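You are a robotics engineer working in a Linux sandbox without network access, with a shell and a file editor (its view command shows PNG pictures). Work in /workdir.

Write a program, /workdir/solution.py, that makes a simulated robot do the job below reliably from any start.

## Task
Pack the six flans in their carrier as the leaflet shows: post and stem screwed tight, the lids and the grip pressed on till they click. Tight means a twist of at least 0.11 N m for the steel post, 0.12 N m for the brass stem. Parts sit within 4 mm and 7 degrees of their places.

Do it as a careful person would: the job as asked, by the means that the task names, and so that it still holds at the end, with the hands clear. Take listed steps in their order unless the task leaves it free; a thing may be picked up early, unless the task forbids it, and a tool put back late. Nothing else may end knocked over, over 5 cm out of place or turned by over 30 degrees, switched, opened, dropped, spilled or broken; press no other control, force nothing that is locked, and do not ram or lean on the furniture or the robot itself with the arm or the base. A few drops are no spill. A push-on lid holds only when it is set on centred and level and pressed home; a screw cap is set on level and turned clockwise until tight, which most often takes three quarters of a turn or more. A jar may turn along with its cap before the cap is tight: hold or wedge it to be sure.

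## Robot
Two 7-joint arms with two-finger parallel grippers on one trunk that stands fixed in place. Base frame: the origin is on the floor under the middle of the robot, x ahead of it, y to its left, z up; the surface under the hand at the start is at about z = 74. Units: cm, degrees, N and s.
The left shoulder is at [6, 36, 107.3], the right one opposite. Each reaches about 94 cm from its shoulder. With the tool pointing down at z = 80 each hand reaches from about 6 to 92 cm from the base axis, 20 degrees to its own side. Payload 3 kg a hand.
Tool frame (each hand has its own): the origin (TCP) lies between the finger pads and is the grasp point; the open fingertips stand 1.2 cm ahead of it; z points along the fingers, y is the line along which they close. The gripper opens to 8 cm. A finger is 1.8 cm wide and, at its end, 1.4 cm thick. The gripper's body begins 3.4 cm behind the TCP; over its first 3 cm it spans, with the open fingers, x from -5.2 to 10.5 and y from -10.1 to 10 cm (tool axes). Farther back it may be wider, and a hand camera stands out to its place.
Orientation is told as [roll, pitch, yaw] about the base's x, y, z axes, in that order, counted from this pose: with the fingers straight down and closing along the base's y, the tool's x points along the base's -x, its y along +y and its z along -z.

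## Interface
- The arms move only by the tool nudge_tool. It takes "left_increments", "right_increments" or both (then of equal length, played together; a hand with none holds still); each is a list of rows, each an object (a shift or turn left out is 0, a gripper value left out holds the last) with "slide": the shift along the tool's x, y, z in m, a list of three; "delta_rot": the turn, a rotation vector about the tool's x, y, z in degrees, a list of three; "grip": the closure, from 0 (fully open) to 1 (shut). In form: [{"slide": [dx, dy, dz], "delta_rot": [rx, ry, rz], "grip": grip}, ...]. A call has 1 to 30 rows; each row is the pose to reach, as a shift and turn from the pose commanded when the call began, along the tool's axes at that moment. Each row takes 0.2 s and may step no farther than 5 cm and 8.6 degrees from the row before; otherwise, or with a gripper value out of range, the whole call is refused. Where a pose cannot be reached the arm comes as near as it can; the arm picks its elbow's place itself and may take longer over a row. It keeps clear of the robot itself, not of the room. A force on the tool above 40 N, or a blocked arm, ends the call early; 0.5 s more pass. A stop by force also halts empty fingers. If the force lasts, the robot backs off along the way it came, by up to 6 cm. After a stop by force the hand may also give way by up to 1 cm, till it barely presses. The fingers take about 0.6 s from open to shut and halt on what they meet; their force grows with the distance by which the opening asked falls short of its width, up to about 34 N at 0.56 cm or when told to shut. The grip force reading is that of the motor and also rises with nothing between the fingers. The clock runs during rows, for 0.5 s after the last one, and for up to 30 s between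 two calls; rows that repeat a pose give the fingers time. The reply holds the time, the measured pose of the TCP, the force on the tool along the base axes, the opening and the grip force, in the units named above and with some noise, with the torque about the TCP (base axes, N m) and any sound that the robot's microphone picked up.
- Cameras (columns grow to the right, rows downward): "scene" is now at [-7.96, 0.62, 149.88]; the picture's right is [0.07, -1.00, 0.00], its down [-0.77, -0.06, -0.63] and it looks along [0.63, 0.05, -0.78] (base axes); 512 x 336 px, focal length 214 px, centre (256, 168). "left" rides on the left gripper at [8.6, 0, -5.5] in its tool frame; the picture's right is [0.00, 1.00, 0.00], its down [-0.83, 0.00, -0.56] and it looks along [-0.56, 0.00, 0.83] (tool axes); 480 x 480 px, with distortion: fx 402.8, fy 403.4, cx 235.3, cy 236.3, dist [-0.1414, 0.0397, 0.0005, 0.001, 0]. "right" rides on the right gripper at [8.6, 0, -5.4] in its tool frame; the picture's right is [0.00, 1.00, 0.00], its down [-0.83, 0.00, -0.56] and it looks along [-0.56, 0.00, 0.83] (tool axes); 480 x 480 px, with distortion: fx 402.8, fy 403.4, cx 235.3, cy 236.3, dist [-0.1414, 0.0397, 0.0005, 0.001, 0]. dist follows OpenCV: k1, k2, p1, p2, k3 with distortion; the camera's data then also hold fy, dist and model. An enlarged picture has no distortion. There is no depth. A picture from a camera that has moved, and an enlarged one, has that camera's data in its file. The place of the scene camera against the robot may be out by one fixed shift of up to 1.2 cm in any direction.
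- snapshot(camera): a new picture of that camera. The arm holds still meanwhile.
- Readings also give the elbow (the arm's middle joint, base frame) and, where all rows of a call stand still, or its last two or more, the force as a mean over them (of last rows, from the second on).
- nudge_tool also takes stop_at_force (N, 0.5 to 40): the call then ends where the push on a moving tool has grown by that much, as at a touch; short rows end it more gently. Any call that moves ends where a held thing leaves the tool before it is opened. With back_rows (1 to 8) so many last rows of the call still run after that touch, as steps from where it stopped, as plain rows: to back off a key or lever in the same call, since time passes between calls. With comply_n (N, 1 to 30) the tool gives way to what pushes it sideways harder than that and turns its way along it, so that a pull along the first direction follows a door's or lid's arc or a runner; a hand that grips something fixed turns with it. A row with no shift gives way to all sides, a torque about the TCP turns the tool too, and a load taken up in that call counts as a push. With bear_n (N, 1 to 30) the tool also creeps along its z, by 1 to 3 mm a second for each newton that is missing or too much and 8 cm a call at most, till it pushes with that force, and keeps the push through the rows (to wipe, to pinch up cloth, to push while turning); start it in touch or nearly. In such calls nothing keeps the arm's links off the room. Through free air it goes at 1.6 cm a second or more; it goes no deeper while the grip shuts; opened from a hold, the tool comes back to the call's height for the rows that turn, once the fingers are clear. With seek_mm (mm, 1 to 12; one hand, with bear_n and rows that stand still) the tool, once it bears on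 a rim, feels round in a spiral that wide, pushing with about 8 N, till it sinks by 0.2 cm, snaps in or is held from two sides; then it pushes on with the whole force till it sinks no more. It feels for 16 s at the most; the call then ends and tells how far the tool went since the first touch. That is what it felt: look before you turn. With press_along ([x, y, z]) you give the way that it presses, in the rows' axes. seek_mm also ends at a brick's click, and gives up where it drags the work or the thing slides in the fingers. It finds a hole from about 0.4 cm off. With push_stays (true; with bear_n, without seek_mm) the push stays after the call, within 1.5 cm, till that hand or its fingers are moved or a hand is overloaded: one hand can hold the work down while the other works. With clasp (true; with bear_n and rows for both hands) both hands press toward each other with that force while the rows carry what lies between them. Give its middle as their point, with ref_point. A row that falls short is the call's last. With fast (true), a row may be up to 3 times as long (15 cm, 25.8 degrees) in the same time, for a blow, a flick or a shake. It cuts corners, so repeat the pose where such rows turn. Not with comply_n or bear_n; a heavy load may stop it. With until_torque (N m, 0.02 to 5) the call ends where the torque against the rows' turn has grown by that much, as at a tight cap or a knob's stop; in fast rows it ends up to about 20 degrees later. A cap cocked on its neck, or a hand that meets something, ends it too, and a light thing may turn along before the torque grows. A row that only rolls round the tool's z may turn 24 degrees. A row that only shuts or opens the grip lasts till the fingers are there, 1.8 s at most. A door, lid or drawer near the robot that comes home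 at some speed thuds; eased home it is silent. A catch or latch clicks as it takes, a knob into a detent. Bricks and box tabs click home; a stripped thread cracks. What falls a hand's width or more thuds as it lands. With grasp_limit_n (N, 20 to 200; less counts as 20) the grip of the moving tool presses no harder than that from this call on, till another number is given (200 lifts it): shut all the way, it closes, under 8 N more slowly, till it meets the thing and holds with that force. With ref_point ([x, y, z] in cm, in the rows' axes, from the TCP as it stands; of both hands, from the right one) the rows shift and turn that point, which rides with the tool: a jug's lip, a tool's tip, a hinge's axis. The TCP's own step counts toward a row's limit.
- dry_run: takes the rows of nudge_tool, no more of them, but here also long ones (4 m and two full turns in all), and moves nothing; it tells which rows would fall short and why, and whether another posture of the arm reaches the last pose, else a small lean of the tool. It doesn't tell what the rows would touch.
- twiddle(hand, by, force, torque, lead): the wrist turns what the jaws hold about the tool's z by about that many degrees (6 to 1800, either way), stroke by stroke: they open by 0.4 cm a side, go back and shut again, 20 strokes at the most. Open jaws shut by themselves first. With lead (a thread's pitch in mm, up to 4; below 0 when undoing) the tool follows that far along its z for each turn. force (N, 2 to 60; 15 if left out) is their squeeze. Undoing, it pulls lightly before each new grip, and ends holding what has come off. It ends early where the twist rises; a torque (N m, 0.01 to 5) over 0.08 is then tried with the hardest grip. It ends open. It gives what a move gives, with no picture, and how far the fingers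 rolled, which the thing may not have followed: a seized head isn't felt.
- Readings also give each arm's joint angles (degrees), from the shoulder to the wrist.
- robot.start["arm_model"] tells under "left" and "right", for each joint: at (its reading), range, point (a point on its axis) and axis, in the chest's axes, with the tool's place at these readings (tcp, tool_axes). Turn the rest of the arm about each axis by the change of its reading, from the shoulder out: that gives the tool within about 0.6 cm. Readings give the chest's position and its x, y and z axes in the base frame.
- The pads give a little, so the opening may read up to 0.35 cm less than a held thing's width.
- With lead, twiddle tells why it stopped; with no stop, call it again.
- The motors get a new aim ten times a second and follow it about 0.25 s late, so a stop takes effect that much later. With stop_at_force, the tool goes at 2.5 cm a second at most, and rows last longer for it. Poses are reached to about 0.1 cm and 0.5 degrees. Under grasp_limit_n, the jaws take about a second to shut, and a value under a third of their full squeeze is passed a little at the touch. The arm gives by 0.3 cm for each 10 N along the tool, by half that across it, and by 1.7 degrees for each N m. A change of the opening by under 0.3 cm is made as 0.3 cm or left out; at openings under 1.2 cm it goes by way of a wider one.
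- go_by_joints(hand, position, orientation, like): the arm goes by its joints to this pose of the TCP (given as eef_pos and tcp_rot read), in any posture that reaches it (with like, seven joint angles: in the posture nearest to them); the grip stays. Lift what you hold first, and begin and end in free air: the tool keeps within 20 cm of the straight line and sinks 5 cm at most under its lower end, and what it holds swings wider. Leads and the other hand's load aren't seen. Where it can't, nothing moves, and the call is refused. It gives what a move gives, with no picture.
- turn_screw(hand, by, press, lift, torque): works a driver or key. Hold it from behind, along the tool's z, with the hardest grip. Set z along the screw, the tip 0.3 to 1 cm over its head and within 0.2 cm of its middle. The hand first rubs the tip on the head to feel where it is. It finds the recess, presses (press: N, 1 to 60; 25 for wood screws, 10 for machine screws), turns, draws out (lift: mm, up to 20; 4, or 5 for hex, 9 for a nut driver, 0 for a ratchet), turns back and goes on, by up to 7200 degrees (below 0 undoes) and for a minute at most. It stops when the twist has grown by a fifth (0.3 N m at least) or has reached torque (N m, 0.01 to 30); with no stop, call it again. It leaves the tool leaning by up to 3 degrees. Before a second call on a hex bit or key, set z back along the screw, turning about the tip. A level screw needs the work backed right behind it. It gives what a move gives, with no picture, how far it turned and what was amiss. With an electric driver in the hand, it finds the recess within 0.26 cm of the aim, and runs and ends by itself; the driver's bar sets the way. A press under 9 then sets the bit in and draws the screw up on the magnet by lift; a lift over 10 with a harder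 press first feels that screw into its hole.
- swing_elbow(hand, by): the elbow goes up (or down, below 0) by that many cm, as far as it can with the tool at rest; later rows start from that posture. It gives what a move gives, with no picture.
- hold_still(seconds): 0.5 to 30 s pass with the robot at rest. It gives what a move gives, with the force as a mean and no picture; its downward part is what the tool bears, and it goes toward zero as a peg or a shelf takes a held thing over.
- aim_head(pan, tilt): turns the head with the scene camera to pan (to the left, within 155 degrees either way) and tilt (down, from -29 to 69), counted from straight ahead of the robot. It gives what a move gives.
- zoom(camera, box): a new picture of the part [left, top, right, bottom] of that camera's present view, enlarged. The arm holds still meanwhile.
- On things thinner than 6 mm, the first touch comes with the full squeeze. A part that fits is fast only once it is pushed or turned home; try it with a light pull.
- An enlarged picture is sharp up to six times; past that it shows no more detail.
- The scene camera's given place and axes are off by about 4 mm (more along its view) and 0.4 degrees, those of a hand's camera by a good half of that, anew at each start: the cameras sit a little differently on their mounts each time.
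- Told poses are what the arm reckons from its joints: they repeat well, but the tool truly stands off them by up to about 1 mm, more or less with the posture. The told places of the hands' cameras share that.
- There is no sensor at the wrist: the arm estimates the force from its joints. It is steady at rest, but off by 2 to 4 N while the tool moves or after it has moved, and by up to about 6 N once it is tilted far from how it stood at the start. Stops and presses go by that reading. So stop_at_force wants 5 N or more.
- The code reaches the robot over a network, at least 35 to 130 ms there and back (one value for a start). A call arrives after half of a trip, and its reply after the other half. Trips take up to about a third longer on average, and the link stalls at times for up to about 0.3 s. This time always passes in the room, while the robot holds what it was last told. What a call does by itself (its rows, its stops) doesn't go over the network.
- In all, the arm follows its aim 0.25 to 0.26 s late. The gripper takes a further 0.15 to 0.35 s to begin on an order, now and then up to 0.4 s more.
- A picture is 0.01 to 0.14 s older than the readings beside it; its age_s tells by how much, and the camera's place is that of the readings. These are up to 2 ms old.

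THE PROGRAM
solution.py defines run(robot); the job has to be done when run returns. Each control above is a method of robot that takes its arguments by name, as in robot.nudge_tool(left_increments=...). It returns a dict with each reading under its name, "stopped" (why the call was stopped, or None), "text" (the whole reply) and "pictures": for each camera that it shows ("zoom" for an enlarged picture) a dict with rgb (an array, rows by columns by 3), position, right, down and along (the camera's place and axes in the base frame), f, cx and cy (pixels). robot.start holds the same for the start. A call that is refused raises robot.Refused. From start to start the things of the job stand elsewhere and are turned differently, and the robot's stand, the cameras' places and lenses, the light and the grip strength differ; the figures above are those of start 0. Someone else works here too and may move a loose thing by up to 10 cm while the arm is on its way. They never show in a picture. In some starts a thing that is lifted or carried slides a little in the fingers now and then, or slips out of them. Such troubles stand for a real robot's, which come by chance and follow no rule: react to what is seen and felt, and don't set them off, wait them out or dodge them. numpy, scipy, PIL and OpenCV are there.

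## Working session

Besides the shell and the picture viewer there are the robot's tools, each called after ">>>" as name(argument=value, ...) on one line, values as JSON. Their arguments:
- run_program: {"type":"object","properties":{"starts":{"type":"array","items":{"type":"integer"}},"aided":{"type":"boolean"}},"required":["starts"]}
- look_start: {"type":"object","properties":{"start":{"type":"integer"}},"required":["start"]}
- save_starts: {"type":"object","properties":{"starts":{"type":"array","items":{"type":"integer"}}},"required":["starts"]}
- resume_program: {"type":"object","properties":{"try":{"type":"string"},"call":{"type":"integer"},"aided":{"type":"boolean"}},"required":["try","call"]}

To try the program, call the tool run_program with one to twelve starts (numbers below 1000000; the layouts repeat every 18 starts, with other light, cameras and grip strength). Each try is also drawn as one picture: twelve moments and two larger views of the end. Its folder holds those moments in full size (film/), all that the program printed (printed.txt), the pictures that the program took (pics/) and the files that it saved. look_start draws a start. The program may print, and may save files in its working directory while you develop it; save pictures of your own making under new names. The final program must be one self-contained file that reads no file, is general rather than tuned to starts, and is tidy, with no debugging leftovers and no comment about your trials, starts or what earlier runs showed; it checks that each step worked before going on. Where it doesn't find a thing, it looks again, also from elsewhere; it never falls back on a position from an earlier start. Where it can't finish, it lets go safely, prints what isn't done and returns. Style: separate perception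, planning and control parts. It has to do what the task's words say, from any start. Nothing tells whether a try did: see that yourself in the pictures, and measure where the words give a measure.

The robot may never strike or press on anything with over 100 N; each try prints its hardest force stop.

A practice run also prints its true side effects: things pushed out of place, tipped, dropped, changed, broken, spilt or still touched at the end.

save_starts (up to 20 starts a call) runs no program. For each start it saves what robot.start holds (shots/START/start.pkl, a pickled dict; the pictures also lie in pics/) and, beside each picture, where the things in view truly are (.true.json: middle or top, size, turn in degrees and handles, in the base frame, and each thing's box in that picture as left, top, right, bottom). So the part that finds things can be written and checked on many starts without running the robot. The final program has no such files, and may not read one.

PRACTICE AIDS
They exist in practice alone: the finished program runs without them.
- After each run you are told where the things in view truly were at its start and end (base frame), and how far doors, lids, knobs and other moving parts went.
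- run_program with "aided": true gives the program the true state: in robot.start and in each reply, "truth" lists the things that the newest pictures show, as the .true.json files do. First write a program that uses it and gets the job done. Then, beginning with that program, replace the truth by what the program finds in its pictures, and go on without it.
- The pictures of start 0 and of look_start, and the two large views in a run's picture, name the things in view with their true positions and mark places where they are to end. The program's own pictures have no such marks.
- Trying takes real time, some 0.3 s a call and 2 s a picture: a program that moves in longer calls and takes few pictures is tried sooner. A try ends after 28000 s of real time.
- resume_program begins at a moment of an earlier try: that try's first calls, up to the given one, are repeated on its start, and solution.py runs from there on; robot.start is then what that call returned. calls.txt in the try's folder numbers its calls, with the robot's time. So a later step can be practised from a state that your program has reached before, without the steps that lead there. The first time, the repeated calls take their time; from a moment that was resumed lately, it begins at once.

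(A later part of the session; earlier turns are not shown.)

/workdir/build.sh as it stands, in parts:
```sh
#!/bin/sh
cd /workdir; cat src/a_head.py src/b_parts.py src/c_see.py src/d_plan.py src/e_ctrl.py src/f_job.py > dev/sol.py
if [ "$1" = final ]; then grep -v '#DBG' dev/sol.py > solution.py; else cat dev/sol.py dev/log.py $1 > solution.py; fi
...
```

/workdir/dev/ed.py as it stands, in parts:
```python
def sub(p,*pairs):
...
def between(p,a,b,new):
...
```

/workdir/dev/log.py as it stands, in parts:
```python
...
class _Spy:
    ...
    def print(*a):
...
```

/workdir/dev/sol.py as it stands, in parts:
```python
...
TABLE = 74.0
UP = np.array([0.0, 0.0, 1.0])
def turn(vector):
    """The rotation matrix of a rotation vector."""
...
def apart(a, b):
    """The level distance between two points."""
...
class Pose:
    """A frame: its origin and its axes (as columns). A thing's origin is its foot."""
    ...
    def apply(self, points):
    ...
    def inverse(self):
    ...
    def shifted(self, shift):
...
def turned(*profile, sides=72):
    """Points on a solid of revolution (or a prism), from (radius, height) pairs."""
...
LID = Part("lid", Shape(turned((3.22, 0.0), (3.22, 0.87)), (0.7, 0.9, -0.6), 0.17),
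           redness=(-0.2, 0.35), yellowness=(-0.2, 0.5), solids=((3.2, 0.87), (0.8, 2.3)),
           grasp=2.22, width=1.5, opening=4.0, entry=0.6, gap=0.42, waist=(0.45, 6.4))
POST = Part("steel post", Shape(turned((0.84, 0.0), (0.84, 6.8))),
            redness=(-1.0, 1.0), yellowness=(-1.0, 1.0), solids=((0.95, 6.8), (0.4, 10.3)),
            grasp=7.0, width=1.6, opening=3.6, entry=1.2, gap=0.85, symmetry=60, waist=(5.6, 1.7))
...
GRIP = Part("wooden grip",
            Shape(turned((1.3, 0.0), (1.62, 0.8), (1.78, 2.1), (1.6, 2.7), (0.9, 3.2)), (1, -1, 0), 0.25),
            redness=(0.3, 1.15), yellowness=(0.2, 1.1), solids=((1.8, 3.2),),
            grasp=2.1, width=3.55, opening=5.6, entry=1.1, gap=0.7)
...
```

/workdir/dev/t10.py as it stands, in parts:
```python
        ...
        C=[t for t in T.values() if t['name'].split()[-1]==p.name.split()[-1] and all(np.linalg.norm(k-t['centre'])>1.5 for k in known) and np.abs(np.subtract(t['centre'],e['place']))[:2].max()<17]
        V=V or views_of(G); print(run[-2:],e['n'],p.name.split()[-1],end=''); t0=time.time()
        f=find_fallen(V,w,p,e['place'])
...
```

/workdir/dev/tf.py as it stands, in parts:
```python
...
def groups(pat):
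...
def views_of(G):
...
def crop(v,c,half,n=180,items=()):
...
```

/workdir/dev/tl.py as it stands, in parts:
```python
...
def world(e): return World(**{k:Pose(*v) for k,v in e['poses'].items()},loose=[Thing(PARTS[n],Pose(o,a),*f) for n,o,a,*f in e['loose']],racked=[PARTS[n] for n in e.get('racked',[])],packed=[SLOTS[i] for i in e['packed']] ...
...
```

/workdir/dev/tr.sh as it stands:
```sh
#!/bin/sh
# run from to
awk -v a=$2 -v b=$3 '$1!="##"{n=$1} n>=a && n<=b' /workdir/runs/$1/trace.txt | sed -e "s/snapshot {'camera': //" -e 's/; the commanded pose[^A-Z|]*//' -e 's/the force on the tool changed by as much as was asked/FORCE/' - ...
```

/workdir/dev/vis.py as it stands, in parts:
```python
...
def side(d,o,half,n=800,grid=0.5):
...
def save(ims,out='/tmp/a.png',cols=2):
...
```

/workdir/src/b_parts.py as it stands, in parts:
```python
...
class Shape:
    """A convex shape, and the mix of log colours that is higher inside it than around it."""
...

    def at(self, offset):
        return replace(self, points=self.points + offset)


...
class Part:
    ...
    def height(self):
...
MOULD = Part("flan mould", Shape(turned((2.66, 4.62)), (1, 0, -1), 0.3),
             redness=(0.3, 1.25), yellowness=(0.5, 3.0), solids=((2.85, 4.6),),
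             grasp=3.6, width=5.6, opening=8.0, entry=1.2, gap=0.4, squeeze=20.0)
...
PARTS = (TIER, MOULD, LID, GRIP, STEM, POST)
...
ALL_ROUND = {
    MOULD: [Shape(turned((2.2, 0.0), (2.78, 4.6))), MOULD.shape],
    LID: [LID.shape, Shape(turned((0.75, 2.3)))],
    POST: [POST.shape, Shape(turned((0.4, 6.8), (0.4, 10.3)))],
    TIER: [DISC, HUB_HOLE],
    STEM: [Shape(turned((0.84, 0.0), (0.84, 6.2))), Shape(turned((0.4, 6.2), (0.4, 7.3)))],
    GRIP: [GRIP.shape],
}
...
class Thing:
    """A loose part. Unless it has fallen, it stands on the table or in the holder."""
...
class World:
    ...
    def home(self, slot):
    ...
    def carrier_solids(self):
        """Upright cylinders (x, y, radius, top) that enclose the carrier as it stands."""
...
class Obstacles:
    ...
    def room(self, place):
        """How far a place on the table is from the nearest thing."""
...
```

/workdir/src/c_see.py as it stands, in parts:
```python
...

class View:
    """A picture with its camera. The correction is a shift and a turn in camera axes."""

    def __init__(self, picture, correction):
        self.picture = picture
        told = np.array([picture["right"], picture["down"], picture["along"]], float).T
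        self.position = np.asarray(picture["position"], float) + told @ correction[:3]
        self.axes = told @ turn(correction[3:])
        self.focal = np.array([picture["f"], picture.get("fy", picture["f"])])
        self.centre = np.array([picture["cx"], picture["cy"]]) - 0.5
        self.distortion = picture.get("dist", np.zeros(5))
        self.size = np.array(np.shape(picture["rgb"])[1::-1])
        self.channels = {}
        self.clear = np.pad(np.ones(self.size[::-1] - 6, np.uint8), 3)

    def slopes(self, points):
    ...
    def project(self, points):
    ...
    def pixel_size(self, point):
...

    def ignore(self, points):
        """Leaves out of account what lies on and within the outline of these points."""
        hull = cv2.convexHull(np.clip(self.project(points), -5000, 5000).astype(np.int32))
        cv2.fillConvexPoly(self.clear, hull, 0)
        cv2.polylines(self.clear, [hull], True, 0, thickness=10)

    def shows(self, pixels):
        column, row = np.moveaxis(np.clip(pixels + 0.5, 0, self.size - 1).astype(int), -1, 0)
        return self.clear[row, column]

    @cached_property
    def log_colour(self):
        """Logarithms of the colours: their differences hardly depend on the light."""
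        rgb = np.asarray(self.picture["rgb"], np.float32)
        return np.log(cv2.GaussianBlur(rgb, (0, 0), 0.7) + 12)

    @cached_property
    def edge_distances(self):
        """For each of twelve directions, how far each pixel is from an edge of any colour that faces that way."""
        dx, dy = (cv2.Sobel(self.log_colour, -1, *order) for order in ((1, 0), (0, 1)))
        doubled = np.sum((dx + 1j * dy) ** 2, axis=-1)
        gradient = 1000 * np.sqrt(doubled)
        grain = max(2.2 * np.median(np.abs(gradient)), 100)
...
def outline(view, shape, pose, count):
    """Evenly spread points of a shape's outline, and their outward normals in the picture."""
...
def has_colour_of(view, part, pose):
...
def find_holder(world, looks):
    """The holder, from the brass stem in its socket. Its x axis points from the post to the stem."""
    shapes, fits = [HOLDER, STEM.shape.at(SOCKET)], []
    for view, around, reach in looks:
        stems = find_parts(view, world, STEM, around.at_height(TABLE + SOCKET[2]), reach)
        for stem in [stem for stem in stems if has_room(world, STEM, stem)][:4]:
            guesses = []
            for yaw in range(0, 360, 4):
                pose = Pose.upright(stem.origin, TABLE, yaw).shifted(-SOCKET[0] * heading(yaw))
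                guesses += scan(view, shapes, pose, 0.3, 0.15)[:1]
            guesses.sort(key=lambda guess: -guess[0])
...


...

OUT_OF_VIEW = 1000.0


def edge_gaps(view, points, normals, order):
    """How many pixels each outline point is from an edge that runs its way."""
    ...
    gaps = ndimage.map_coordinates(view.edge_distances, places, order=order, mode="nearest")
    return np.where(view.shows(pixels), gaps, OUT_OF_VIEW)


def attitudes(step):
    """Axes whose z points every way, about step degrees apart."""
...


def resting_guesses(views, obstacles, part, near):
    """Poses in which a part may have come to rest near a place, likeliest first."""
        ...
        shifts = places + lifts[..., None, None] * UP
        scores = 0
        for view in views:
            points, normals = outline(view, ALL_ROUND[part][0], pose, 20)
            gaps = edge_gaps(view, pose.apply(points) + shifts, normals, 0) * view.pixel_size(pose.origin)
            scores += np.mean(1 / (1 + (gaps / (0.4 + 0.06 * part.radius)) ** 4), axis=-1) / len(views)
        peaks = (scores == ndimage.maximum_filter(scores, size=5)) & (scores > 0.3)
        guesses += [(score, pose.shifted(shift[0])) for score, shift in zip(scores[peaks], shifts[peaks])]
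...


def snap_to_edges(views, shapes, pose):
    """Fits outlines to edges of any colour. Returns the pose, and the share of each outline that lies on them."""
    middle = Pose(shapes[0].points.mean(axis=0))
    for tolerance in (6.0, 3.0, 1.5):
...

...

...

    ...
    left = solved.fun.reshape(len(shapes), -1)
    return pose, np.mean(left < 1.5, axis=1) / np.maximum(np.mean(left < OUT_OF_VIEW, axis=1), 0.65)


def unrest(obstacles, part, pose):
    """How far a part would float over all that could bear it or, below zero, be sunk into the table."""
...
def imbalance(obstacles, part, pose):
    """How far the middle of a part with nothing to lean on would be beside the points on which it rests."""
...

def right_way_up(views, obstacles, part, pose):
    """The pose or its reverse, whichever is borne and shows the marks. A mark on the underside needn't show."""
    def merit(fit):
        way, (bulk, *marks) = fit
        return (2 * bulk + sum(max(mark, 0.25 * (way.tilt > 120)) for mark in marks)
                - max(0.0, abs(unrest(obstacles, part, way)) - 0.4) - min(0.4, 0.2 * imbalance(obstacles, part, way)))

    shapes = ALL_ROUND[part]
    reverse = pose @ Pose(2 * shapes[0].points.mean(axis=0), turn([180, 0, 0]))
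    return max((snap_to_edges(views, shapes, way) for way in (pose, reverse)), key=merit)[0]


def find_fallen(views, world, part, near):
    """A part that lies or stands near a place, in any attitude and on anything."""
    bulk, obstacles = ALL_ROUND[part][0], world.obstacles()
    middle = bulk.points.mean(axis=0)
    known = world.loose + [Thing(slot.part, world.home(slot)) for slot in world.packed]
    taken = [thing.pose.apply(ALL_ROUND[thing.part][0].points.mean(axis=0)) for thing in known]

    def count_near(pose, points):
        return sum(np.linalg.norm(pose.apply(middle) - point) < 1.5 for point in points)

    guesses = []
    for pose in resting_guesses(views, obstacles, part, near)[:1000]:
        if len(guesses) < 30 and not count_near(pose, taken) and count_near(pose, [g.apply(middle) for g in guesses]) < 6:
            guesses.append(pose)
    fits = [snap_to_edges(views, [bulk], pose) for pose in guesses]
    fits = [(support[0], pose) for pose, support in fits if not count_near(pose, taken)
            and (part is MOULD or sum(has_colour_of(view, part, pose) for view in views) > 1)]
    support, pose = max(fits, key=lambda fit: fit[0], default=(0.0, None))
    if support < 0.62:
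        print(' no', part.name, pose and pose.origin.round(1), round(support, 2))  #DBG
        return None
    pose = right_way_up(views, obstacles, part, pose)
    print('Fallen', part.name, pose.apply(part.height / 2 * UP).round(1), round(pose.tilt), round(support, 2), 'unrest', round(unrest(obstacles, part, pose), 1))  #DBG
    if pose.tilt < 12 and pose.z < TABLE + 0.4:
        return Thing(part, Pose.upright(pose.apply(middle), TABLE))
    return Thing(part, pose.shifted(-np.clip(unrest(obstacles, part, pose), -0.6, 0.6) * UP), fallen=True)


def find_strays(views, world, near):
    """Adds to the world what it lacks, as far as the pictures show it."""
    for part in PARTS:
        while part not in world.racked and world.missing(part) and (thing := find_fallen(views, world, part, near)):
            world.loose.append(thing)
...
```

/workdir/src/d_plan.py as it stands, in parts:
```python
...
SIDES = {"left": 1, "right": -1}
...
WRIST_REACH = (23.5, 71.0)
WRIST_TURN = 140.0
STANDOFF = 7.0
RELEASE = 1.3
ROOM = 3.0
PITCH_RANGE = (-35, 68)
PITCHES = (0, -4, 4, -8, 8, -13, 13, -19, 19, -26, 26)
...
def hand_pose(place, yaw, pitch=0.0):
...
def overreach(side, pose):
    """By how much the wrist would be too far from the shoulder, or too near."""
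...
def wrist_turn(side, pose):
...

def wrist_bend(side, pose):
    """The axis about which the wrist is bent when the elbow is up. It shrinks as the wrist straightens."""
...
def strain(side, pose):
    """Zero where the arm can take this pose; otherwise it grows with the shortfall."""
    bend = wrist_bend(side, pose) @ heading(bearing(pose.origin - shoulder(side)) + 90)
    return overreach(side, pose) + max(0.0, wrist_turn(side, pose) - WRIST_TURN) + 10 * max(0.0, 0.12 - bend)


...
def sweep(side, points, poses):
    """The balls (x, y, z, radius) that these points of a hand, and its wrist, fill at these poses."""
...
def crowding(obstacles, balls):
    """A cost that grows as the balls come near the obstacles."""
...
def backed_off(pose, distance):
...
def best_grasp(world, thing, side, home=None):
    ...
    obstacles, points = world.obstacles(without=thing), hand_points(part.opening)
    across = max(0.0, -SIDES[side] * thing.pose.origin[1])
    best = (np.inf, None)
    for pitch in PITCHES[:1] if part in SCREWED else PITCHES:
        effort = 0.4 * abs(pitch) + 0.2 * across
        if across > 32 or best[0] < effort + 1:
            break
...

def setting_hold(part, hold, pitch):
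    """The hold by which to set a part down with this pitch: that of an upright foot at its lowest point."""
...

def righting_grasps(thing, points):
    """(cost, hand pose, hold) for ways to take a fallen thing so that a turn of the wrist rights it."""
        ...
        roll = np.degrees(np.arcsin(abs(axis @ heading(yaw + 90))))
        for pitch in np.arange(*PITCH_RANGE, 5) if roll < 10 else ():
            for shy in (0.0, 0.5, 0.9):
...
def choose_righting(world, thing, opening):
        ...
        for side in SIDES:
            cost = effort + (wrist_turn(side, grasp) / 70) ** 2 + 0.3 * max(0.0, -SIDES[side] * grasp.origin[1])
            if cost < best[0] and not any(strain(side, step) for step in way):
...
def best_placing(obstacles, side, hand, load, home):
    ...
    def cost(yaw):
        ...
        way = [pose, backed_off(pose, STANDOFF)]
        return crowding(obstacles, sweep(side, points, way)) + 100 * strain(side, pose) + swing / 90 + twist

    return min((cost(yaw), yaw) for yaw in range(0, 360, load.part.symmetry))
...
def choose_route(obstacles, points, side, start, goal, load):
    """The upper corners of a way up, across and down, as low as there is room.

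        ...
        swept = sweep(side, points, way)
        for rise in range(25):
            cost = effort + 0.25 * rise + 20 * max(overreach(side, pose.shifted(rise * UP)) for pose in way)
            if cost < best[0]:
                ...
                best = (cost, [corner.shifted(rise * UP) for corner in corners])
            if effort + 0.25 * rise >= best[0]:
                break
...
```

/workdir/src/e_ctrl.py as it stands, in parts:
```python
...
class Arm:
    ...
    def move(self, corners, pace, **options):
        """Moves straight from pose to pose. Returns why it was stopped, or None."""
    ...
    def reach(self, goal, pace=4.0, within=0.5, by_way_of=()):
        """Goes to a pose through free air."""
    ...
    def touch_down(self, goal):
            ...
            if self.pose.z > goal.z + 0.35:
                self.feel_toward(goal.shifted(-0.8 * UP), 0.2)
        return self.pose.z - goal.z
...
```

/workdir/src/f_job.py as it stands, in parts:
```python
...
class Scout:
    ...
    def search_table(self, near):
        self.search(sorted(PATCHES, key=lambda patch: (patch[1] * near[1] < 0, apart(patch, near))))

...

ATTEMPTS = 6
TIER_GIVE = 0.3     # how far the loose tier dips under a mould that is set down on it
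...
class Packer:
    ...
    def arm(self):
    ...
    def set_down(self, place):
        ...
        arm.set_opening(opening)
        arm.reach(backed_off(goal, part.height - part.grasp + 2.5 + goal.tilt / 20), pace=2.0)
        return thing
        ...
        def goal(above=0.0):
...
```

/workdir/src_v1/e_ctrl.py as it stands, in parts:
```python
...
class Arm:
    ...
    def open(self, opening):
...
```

```bash
cd /workdir && dev/tr.sh 019_start29 206 210 330; echo; dev/tr.sh 019_start33 255 259 330; echo; dev/tr.sh 019_start35 224 236 300; echo;  dev/tr.sh 019_start35 756 760 330
```

```text
206 t380.9 n R 1g p[44.87,-51.98,102.98] r[0.1,0.1,-0.2] F[-0.9,-0.6,-0.2] w3.98
207 t385.5 n R 24 p[73.1,1.57,102.99] r[-0.1,4.9,41.4] F[-0.3,-0.2,-0.7] w3.98 | right hand out of reach,approached as far as the arm can: row 18 (row 18: the arm is stretched; short by 0.4 cm and 0.0 degrees)
## Shortfall
## Unwind
208 t386.3 n R 4 p[72.95,1.49,103.73] r[-0.2,4.9,41.4] F[0.4,0.7,-1.3] w3.98 | right hand out of reach,approached as far as the arm can: row 1 (row 1: the arm is stretched; short by 1.0 cm and 0.0 degrees)
209 t389.5 go_by_joints {'position': [62.0,-20.0,110.0],'orientation': [0.0,0.0,60.95],'like': [0,15,0,110,0,55,-45]} R p[62.04,-20.0,110.02] r[-0.1,0.1,60.7] F[0.5,1.0,-0.5] w3.98
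210 t392.4 n R 17 p[71.95,-0.3,110.0] r[0.1,4.4,43.6] F[-0.7,0.2,-0.6] w3.98 | right hand out of reach,approached as far as the arm can: row 9 (row 9: the arm is stretched; short by 2.5 cm and 2.0 degrees)
## Setback: the right arm fell short of its aim.

255 t457.9 n L 1g p[45.17,52.04,102.99] r[0.2,0.1,-0.3] F[1.1,-1.0,-0.4] w4.06
256 t462.3 n L 22 p[74.91,7.24,103.12] r[-0.1,19.7,-81.1] F[0.6,-0.1,0.3] w4.06 | left hand out of reach,approached as far as the arm can: row 16 (row 16: the arm is stretched; short by 0.5 cm and 1.0 degrees)
## Shortfall
## Unwind
257 t463.1 n L 4 p[74.77,7.3,103.69] r[0.0,19.6,-81.1] F[0.2,-0.6,-0.7] w4.06 | left hand out of reach,approached as far as the arm can: row 1 (row 1: the arm is stretched; short by 1.2 cm and 0.0 degrees)
258 t466.2 go_by_joints {'position': [62.0,20.0,110.0],'orientation': [0.0,0.0,-60.95],'like': [0,15,0,110,0,55,-45]} L p[61.98,20.03,109.99] r[-0.2,0.0,-61.2] F[1.6,-1.3,-0.2] w4.06
259 t468.8 n L 15 p[73.54,8.43,109.93] r[0.4,17.5,-78.6] F[0.5,-1.3,-0.3] w4.06 | left hand out of reach,approached as far as the arm can: row 7 (row 7: the arm is stretched; short by 2.4 cm and 4.0 degrees)
## Setback: the left arm fell short of its aim.

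224 t423.0 n R 21 p[58.83,-1.92,83.27] r[0.2,-25.2,2.4] F[0.0,2.2,1.5] w8.01
225 t423.9 n R 1 p[59.06,-2.01,83.03] r[-0.2,-24.7,2.0] F[-0.3,1.9,0.3] w8.01
226 t424.6 n R 1 p[58.92,-1.85,83.14] r[-0.2,-25.2,2.7] F[0.1,2.3,0.8] w8.01
227 t428.5 n {saf6.0} R 15 p[61.92,-1.81,76.83] r[0.4,-25.1,1.8] F[0.4,0.9,0.4] w8.01
228 t430.2 n {lim200.0} R 1g p[61.84,-1.86,76.85] r[0.4,-25.1,1.8] F[-0.2,1.2,-0.2] w5.82 HELD lid [-0.28 0.03 -1.69] tilt180
229 t431.4 n R 3 p[61.95,-1.78,79.24] r[-0.1,-24.7,2.5] F[0.9,1.1,1.4] w5.82 HELD lid [-0.27 0.06 -1.68] tilt179
230 t436.8 n R 23 p[35.96,10.46,80.5] r[-0.5,68.0,89.2] F[1.5,0.1,-0.2] w5.82 HELD lid [-0.29 -0.05 -1.78] tilt87
231 t440.7 n {saf5.0} R 19 p[36.06,10.44,77.64] r[0.3,68.0,90.3] F[1.7,-0.7,0.4] w5.82 | stopped in row 17: FORCEHELD lid [-0.34 -0.04 -1.74] tilt87
232 t441.9 n R 1g p[36.05,10.43,77.64] r[0.3,68.0,90.3] F[1.2,-0.5,0.2] w8.01 MOVED white flan lid by>=5.2 to [36.8,3.9,75.3] yaw46.0 tilt163
233 t442.9 n R 3 p[35.95,13.4,78.79] r[0.4,67.8,90.4] F[1.9,-1.3,-0.2] w8.01 | right hand out of reach,approached as far as the arm can: row 2 (row 2: the arm is stretched; short by 0.7 cm and 0.0 degrees)
## Setback: the right arm fell short of its aim.
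234 t444.3 n R 4 p[35.95,13.38,85.79] r[-0.7,68.1,89.4] F[3.1,0.0,-1.5] w8.01
235 t450.0 n R 25 p[45.16,-51.98,102.97] r[0.0,0.1,0.1] F[-0.7,1.9,-0.5] w8.01
236 t450.0 'scene'}

756 t1722.8 n L 3 p[60.92,-4.4,78.61] r[0.0,-25.0,-140.9] F[-0.4,0.9,-1.2] w3.48 HELD grip [ 0.34 -0.03 -0.5 ] tilt180
757 t1729.1 n L 26 p[58.99,11.91,79.3] r[-0.2,56.3,-40.3] F[0.6,-2.0,-3.2] w3.48 HELD grip [ 0.27 0.02 -0.5 ] tilt99
758 t1733.0 n {saf5.0} L 19 p[59.03,11.93,76.44] r[-0.3,56.3,-40.3] F[0.3,-1.8,-2.7] w3.48 | stopped in row 17: FORCEHELD grip [ 0.29 -0.02 -0.54] tilt98
759 t1734.0 n L 1g p[59.03,11.93,76.44] r[-0.3,56.3,-40.3] F[0.1,-2.0,-3.0] w5.59 MOVED wooden grip by>=1.4 to [60.2,12.1,75.8] yaw-89.0 tilt74
760 t1735.0 n L 4 p[59.8,11.1,77.33] r[0.5,56.5,-39.8] F[-0.1,-2.8,-3.7] w5.59 | left hand out of reach,approached as far as the arm can: row 2 (row 2: the arm is stretched; short by 1.8 cm and 0.0 degrees)
## Setback: the left arm fell short of its aim.
## Giving up: the wooden grip isn't in its place after 6 attempts. Not done: wooden grip.
```

```bash
cd /workdir && grep -A0 "^##  no" runs/019_start36/trace.txt | head -3; grep "^##  no" runs/019_start35/trace.txt | tail -4;  grep "^##  no brass" runs/019_start33/trace.txt | head -2; python - <<'E'
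exec(open('dev/tf.py').read())
ims=[]
def at(run,n): return [G for r,G in groups(run) if G[-1]['n']>=n][0]
for run,n,c,half,items in (('019_start35',641,[60.6,-4.4,75.6],4,[(GRIP.shape,Pose(np.array([60.6,-4.4,77.2]),turn([180,0,0])))]),
   ('019_start35',213,[62.3,-1.8,75.5],5,[(LID.shape,Pose(np.array([62.3,-1.8,76.3]),turn([180,0,0])))]),
   ('019_start36',163,[59,1,79],9,[(POST.shape,Pose(np.array([59,1,75.2])))]),
   ('019_start33',580,[62.2,-3.4,74.8],9,[])):
    for v in views_of(at(run,n)): ims.append(crop(v,np.array(c),half,260,items))
vis.save(ims,cols=4)
E
```

```text
##  no steel post [59.1  0.7 75.3] 0.57
--
##  no steel post [59.   1.3 84.9] 0.44
##  no wooden grip [60.5 -4.5 77.3] 0.61
##  no wooden grip [60.6 -4.7 77.3] 0.62
##  no wooden grip [61.2 -5.9 75.7] 0.55
##  no brass stem [64.5 -0.6 76.8] 0.53
##  no brass stem [63.8 -0.  75.3] 0.58
```

View /tmp/a.png

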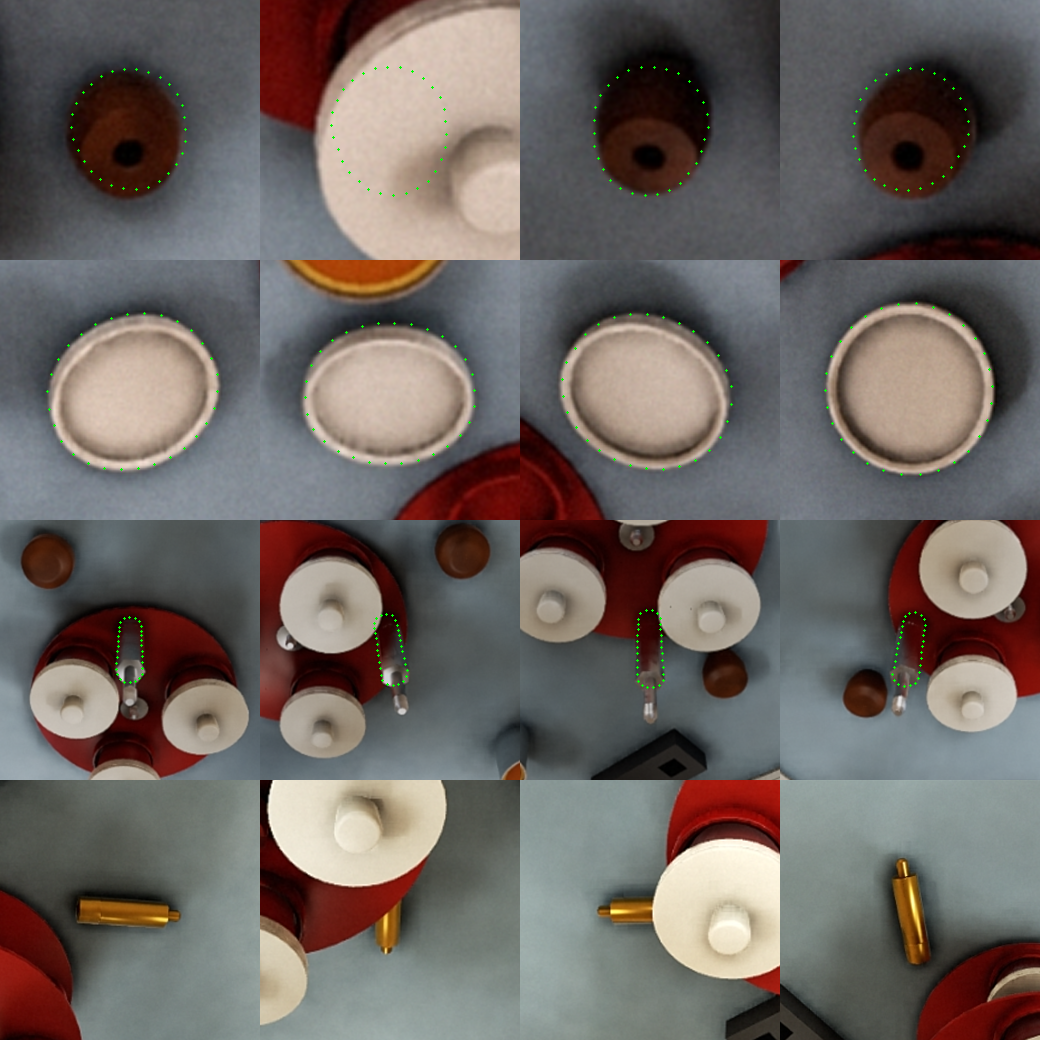

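```bash
cd /workdir && python - <<'E'
exec(open('dev/ed.py').read())
sub('src/b_parts.py',
('''    def at(self, offset):''','''    @cached_property
    def middle(self):
        return (self.points.min(axis=0) + self.points.max(axis=0)) / 2

    def at(self, offset):'''),
("    GRIP: [GRIP.shape],","    GRIP: [Shape(turned((1.48, 0.0), (1.78, 2.1), (1.6, 2.7), (0.9, 3.2))), Shape(turned((0.45, 0.0)))],"))
sub('src/c_see.py',
("        self.clear = np.pad(np.ones(self.size[::-1] - 6, np.uint8), 3)\n","        self.cover = np.pad(np.zeros(self.size[::-1] - 6, np.float32), 3, constant_values=CEILING)\n"),
('''    def ignore(self, points):
        """Leaves out of account what lies on and within the outline of these points."""
        hull = cv2.convexHull(np.clip(self.project(points), -5000, 5000).astype(np.int32))
        cv2.fillConvexPoly(self.clear, hull, 0)
        cv2.polylines(self.clear, [hull], True, 0, thickness=10)

    def shows(self, pixels):
        column, row = np.moveaxis(np.clip(pixels + 0.5, 0, self.size - 1).astype(int), -1, 0)
        return self.clear[row, column]
''','''    def ignore(self, points, below=CEILING, margin=5):
        """Leaves out of account what lies behind these points and below that height."""
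        hull = cv2.convexHull(np.clip(self.project(points), -5000, 5000).astype(np.int32))
        patch = cv2.fillConvexPoly(np.zeros_like(self.cover), hull, below)
        self.cover = np.maximum(self.cover, cv2.polylines(patch, [hull], True, below, thickness=2 * margin))

    def shows(self, pixels, heights=CEILING):
        column, row = np.moveaxis(np.clip(pixels + 0.5, 0, self.size - 1).astype(int), -1, 0)
        return self.cover[row, column] < heights
'''),
('class View:\n','CEILING = 250.0\n\n\nclass View:\n'),
("np.where(view.shows(pixels), gaps, OUT_OF_VIEW)","np.where(view.shows(pixels, points[..., 2]), gaps, OUT_OF_VIEW)"),
('''def attitudes(step):''','''def share_in_view(merits, gaps):
    """The mean merit of the outline points that are in view, unless these are too few."""
    return np.mean(merits, axis=-1) / np.maximum(np.mean(gaps < OUT_OF_VIEW, axis=-1), 0.6)


def attitudes(step):'''),
('''        scores = 0
        for view in views:
            points, normals = outline(view, ALL_ROUND[part][0], pose, 20)
            gaps = edge_gaps(view, pose.apply(points) + shifts, normals, 0) * view.pixel_size(pose.origin)
            scores += np.mean(1 / (1 + (gaps / (0.4 + 0.06 * part.radius)) ** 4), axis=-1) / len(views)
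''','''        outlines = [(view, *outline(view, ALL_ROUND[part][0], pose, 20)) for view in views]
        gaps = np.dstack([edge_gaps(view, pose.apply(rim) + shifts, normals, 0) for view, rim, normals in outlines])
        scores = share_in_view(1 / (1 + (gaps / slack) ** 4), gaps)
'''),
('''    guesses = []
    for axes in attitudes(15):''','''    slack = (0.4 + 0.06 * part.radius) / views[0].pixel_size(np.array([near[0], near[1], TABLE + 3]))
    guesses = []
    for axes in attitudes(15):'''),
("Pose(shapes[0].points.mean(axis=0))","Pose(shapes[0].middle)"),
("    return pose, np.mean(left < 1.5, axis=1) / np.maximum(np.mean(left < OUT_OF_VIEW, axis=1), 0.65)","    return pose, share_in_view(left < 1.5, left)"),
)
between('src/c_see.py','def right_way_up','def find_strays','''def right_way_up(views, obstacles, part, pose):
    """The pose or its reverse, whichever can rest so and shows the marks that would face the cameras."""
    bulk, *marks = ALL_ROUND[part]
    options = []
    for way in (pose, pose @ Pose(2 * bulk.middle, turn([180, 0, 0]))):
        facing = [mark for mark in marks if np.sign(mark.middle[2] - bulk.middle[2]) * way.axes[2, 2] > -0.5]
        way, (support, *shown) = snap_to_edges(views, [bulk, *facing], way)
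        misfit = max(0.0, abs(unrest(obstacles, part, way)) - 0.4) + min(0.4, 0.2 * imbalance(obstacles, part, way))
        options.append((2 * support + max(shown, default=0.3) - misfit, way))
        print(' way', part.name, f'({way.tilt:.0f}: {support:.2f} {max(shown, default=0.3):.2f} {misfit:.1f})')  #DBG
    return max(options, key=lambda option: option[0])[1]


def find_fallen(views, world, part, near):
    """A part that lies or stands near a place, in any attitude and on anything."""
    bulk, obstacles = ALL_ROUND[part][0], world.obstacles()
    known = world.loose + [Thing(slot.part, world.home(slot)) for slot in world.packed]

    def count_near(pose, things):
        middles = [thing.pose.apply(ALL_ROUND[thing.part][0].middle) for thing in things]
        return sum(np.linalg.norm(pose.apply(bulk.middle) - middle) < 1.5 for middle in middles)

    def may_be(pose):
        return not count_near(pose, known) and (part is MOULD or sum(has_colour_of(v, part, pose) for v in views) > 1)

    guesses = []
    for pose in resting_guesses(views, obstacles, part, near)[:1000]:
        if len(guesses) < 30 and count_near(pose, guesses) < 6 and may_be(pose):
            guesses.append(Thing(part, pose))
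    fits = [snap_to_edges(views, [bulk], guess.pose) for guess in guesses]
    pose, (support,) = max((fit for fit in fits if may_be(fit[0])), key=lambda fit: fit[1][0], default=(None, [0.0]))
    if support < LEAST:
        print(' no', part.name, pose and pose.origin.round(1), round(support, 2))  #DBG
        return None
    pose = right_way_up(views, obstacles, part, pose)
    print('Fallen', part.name, pose.apply(part.height / 2 * UP).round(1), round(pose.tilt), round(support, 2), 'unrest', round(unrest(obstacles, part, pose), 1))  #DBG
    if pose.tilt < 12 and pose.z < TABLE + 0.4:
        return Thing(part, Pose.upright(pose.apply(bulk.middle), TABLE))
    return Thing(part, pose.shifted(-np.clip(unrest(obstacles, part, pose), -0.6, 0.6) * UP), fallen=True)


''')
sub('src/c_see.py',("OUT_OF_VIEW = 1000.0\n","OUT_OF_VIEW = 1000.0\nLEAST = 0.62\n"),
('''    for part in PARTS:
        while''','''    hide_behind_carrier(views, world)
    for part in PARTS:
        while'''),
('def find_strays','''def hide_behind_carrier(views, world):
    for x, y, radius, top in world.carrier_solids():
        for view in views if radius > 2 else ():
            view.ignore(turned((radius, top), sides=24) + [x, y, 0], below=top - 1.6, margin=1)


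def find_strays'''))
between('src/d_plan.py','def setting_hold','def righting_grasps','''def setting_hold(part, hold, pitch, points):
    """The hold by which to set a part down with this pitch, and how far it drops for the hand to stay clear.

    It is the hold of an upright foot under the part's lowest point.
    """
    hand = hand_pose(np.zeros(3), 0, pitch)
    lowest = (hand @ hold).apply(part.body)[:, 2].min()
    drop = max(0.0, lowest + 0.4 - hand.apply(points)[:, 2].min())
    return hand.inverse() @ Pose.upright((hand @ hold).origin, lowest - drop), drop


def righted_hold(thing, grasp, points):
    """A cost for how badly the hand can stand a thing on the table, and the hold by which it does so.

    A thing that would topple again is laid on its side, to be taken anew in the open.
    """
    part, hold = thing.part, grasp.inverse() @ thing.pose
    upright = -np.degrees(np.arctan2(hold.axes[0, 2], hold.axes[2, 2]))
    tipping = np.degrees(np.arctan2(part.radius, part.height / 2))
    options = [(np.inf, hold)]
    for aim, most, effort in ((upright, 1.0, 0.0), (upright - 90 * np.sign(upright), np.inf, 110.0)):
        for pitch in np.linspace(np.clip(aim, *PITCH_RANGE), 0, 18):
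            lean = abs(aim - pitch) / tipping
            if lean > most:
                break
            righted, drop = setting_hold(part, hold, pitch, points)
            options.append((effort + 40 * lean ** 2 + 1500 * drop / tipping, righted))
            if not drop:
                break
    return min(options, key=lambda option: option[0])


''')
sub('src/d_plan.py',("PITCH_RANGE = (-35, 68)","PITCH_RANGE = (-35, 85)"),
("np.arange(*PITCH_RANGE, 5) if roll","range(PITCH_RANGE[0], 61, 5) if roll"),
('''    return overreach(side, pose) + max(0.0, wrist_turn(side, pose) - WRIST_TURN) + 10 * max(0.0, 0.12 - bend)
''','''    return (overreach(side, pose) + max(0.0, wrist_turn(side, pose) - WRIST_TURN) + 10 * max(0.0, 0.12 - bend)
            + max(0.0, crossing(side, pose) - CROSSING))
'''),
('def wrist_bend(','''def crossing(side, pose):
    """How far a pose lies on the other arm's side."""
    return max(0.0, -SIDES[side] * pose.origin[1])


def wrist_bend('''),
("WRIST_TURN = 140.0\n","WRIST_TURN = 140.0\nCROSSING = 32.0\n"),
("    across = max(0.0, -SIDES[side] * thing.pose.origin[1])\n",""),
("0.2 * across\n","0.2 * crossing(side, thing.pose)\n"),
("if across > 32 or best","if crossing(side, thing.pose) > CROSSING or best"),
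("0.3 * max(0.0, -SIDES[side] * grasp.origin[1])","0.3 * crossing(side, grasp)"),
('''        return crowding(obstacles, sweep(side, points, way)) + 100 * strain(side, pose) + swing / 90 + twist
''','''        return (crowding(obstacles, sweep(side, points, way)) + 100 * max(strain(side, step) for step in way)
                + swing / 90 + twist)
'''),
('''        for rise in range(25):
            cost = effort + 0.25 * rise + 20''','''        for rise in sorted(range(-int(abs(start.z - goal.z)), 25), key=abs):
            cost = effort + 0.25 * abs(rise) + 20'''),
("if effort + 0.25 * rise >= best[0]","if effort + 0.25 * abs(rise) >= best[0]"),
('"""The upper corners of a way up, across and down, as low as there is room.','"""The corners of a level way from over the start to over the goal, at a height with room and within reach.'),
)
sub('src/e_ctrl.py',("goal.shifted(-0.8 * UP), 0.2","goal.shifted(-0.7 * UP), 0.2"))
sub('src/f_job.py',
("        arm.reach(backed_off(goal, part.height - part.grasp + 2.5 + goal.tilt / 20), pace=2.0)","        arm.move([backed_off(goal, part.height - part.grasp + 2.5 + goal.tilt / 20)], pace=2.0)"),
("key=lambda patch: (patch[1] * near[1] < 0, apart(patch, near))","key=lambda patch: apart(patch, near) + 10 * (patch[1] * near[1] < 0)"),
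("ATTEMPTS = 6","ATTEMPTS = 8"))
sub('dev/t10.py',("V=V or views_of(G);","V=V or views_of(G); hide_behind_carrier(V,w);"),("seen={}\n","seen={}; sol.LEAST=0.5\n"))
E
./build.sh dev/inject.py; python dev/t11.py | paste - - | cut -c1-200;  (timeout 560 python dev/t10.py '019_start36 015*' post stem > /tmp/o1.txt 2>&1 & timeout 560 python dev/t10.py '019_start35 019_start25 019_start29' > /tmp/o2.txt 2>&1; wait); cat /tmp/o1.txt /tmp/o2.txt | sed 's/  */ /g'
```

```text
flan mould 82 Righting 13 right [ 57.3 -32.7  77.3 130.  -10. ] 68	     [ 57. -23.  74.] 2 [ 56.91 -23.25  77.8   70.    67.76] ends tilt 4 1.3
flan mould 180 Righting 134 right [ 54.9 -30.2  75.9  55.  -15. ] 66	     [ 48. -23.  74.] 5 [ 46.63 -25.37  77.34  60.    66.18] ends tilt 99 3.1
lid 147 Righting 46 right [ 55.4 -30.5  76.9 130.  -30. ] 65	     [ 48. -23.  74.] 6 [ 48.16 -22.57  77.21  70.    65.  ] ends tilt 52 2.2
lid 170 Righting 70 right [ 55.3 -30.4  76.7 130.  -30. ] 70	     [ 48. -23.  74.] 6 [ 48.14 -22.6   77.75  70.    70.  ] ends tilt 70 2.4
lid 180 Righting 95 right [ 54.7 -30.4  76.6  55.  -30. ] 80	     [ 48. -23.  74.] 5 [ 48.23 -22.6   78.74  60.    80.  ] ends tilt 70 2.4
lid 90 Righting 17 right [ 55.3 -30.3  77.2 -50.   55. ] 10	     [ 48. -38.  74.] 6 [ 48.19 -38.03  75.74 -10.   -10.29] ends tilt 25 2.2
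wooden grip 70 Righting 12 right [ 56.3 -31.5  76.4 130.  -10. ] 53	     [ 54. -23.  74.] 1 [ 53.91 -23.24  76.3   70.    52.94] ends tilt 7 0.7
wooden grip 90 Righting 20 right [ 56.5 -31.8  76.2 130.  -25. ] 57	     [ 57. -23.  74.] 3 [ 57.05 -22.87  76.59  70.    57.35] ends tilt 8 1.2
steel post 90 Righting 25 right [ 58.7 -34.3  75.8 130.   -5. ] 85	     [ 51. -38.  74.] 2 [ 51.45 -37.22  79.68  60.    85.  ] ends tilt 0 0.3
brass stem 90 Righting 25 right [ 58.3 -33.9  75.8 130.  -10. ] 80	     [ 51. -32.  74.] 2 [ 51.44 -31.23  79.16  60.    80.  ] ends tilt 0 0.3
upper tier 20 Righting 4 right [ 55.6 -30.7  79.7 130.  -15. ] 5	     [ 42. -23.  74.] 0 [ 42.   -23.    76.85 120.     5.  ] ends tilt 0 0.2
upper tier 170 Righting 273 right [ 55.3 -30.4  75.2 130.   -0. ] 80	     [ 48. -44.  74.] 2 [ 46.04 -44.    83.02   0.    80.  ] ends tilt 90 1.4
21 124 post (95: 0.44 0.10 0.0) (90: 0.73 0.62 0.0) [ 55.9 -11.1 76.4] 90 0.74 unrest 0.3 OK 11
21 147 stem (92: 0.89 0.48 0.0) (91: 0.77 0.24 0.0) [ 66.7 -23.7 74.9] 92 0.93 unrest -0.0 OK 13
23 110 post (103: 0.56 0.18 0.0) (91: 0.76 0.68 0.0) [63.5 5. 76.3] 91 0.77 unrest 0.1 OK 12
26 126 post (91: 0.58 0.43 0.0) (93: 0.75 0.61 0.0) [61.6 13.6 75.2] 93 0.81 unrest 0.1 OK 12
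28 56 post (91: 0.77 0.63 0.0) (90: 0.76 0.08 0.0) [58.2 -3.4 75.1] 91 0.79 unrest 0.1 OK 12
28 78 stem (70: 0.82 0.58 0.4) (113: 0.64 0.39 0.4) [40.2 0.6 76.1] 70 0.83 unrest 0.0 OK 14
36 175 post (1: 0.57 0.68 0.0) (178: 0.59 0.30 1.8) [59.1 0.8 80.3] 1 0.57 unrest 0.0 OK 11
36 193 post (1: 0.51 0.61 0.0) (177: 0.55 0.30 1.7) [59.1 1. 80.4] 1 0.53 unrest 0.1 OK 12
36 202 post (92: 0.49 0.30 0.0) (83: 0.50 0.36 0.4) [18.4 -5.6 74.8] 92 0.65 unrest -0.1 BAD [] 12
36 211 post (113: 0.31 0.44 0.0) (88: 0.42 0.60 0.0) [82.3 17.5 75.1] 88 0.51 unrest 0.0 BAD [] 13
36 220 post [52.8 16.6 83.9] 0.36 BAD [] 13
36 229 post (89: 0.74 0.16 0.0) (90: 0.76 0.22 0.0) [18.5 42.6 74.8] 90 0.76 unrest -0.0 BAD [] 14
25 60 mould (3: 0.91 0.91 0.0) (178: 0.70 0.30 0.0) [57.8 -4.2 77.5] 3 0.93 unrest 0.0 OK 13
25 145 lid (1: 0.99 0.88 0.0) (179: 1.00 0.30 0.0) [57.7 -4.1 80.5] 1 1.0 unrest 0.0 BAD [] 14
25 172 lid (169: 0.91 0.30 0.7) (1: 0.84 0.91 0.0) [ 41.9 -13.9 75.2] 1 0.91 unrest -0.1 BAD [] 15
25 235 post (0: 0.67 0.71 0.0) (180: 0.72 0.30 3.0) [69.6 -7.6 79.2] 0 0.72 unrest 0.0 OK 12
25 325 mould (3: 0.87 0.94 0.0) (172: 0.71 0.30 0.1) [ 59.2 -12.1 76.3] 3 0.89 unrest -0.1 OK 12
25 433 lid (170: 0.87 0.30 0.6) (1: 0.80 0.51 0.0) [ 45.6 -19.3 75.3] 1 0.86 unrest 0.0 OK 14
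29 60 mould (176: 0.75 0.30 0.0) (1: 0.83 0.88 0.0) [62.1 -9.9 77.8] 1 0.75 unrest 0.0 OK 12
29 107 mould (4: 0.85 0.92 0.0) (175: 0.60 0.30 0.1) [ 65.4 -19.6 76.3] 4 0.83 unrest -0.1 OK 12
29 195 lid (15: 1.00 0.47 0.0) (165: 1.00 0.30 0.1) [72.7 1.3 76.1] 15 1.0 unrest 0.0 OK 14
35 77 mould (83: 0.80 0.67 0.2) (102: 0.45 0.48 1.0) [ 60.6 -17.1 76.6] 83 0.82 unrest 0.0 OK 12
35 102 mould (7: 0.76 0.91 0.0) (177: 0.66 0.30 0.0) [ 62.8 -29.2 76.2] 7 0.79 unrest -0.3 OK 14
35 163 lid (171: 0.91 0.30 0.5) (1: 0.74 0.69 0.0) [41.7 6.8 75.2] 1 0.91 unrest -0.0 OK 16
35 213 lid (180: 1.00 0.30 0.0) (9: 0.92 0.14 0.8) [62.4 -1.8 75.1] 180 1.0 unrest -0.0 OK 15
35 307 post (89: 0.67 0.52 0.0) (88: 0.60 0.20 0.2) [ 52. -23.8 74.7] 89 0.67 unrest -0.2 OK 12
35 337 post (0: 0.70 0.76 0.0) (179: 0.72 0.30 3.2) [ 47.5 -35.8 79. ] 0 0.72 unrest -0.2 OK 11
35 446 lid (180: 0.98 0.30 0.0) (13: 0.80 0.10 0.7) [36.7 3.6 75.3] 180 0.98 unrest 0.1 OK 13
35 475 lid (179: 0.96 0.30 0.0) (21: 0.80 0.18 0.6) [38.5 19.3 75.3] 179 0.96 unrest 0.1 OK 12
35 495 lid (172: 0.93 0.30 0.0) (22: 0.82 0.08 0.8) [30.7 34. 75.2] 172 0.89 unrest -0.1 OK 14
35 516 lid (90: 0.89 0.53 0.0) (92: 0.83 0.35 0.0) [39.1 39.7 77.4] 90 0.89 unrest 0.2 OK 14
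35 535 lid (179: 0.89 0.30 0.2) (2: 0.73 0.74 0.0) [48.1 44.1 75.3] 2 0.89 unrest -0.0 OK 15
35 641 grip (178: 0.90 0.98 0.0) (1: 0.84 0.30 0.0) [60.5 -4.6 75.5] 178 0.9 unrest -0.1 BAD [] 13
35 666 grip (179: 0.82 0.99 0.0) (3: 0.78 0.30 0.0) [60.5 -4.6 75.5] 179 0.82 unrest -0.1 BAD [] 13
35 691 grip (179: 0.84 0.97 0.0) (1: 0.80 0.30 0.0) [60.5 -4.6 75.5] 179 0.85 unrest -0.1 BAD [] 13
35 716 grip (179: 0.87 0.99 0.0) (5: 0.76 0.30 0.0) [60.5 -4.6 75.5] 179 0.86 unrest -0.1 BAD [] 12
35 744 grip (179: 0.88 0.99 0.0) (1: 0.81 0.30 0.0) [60.5 -4.6 75.5] 179 0.87 unrest -0.1 BAD [] 12
```

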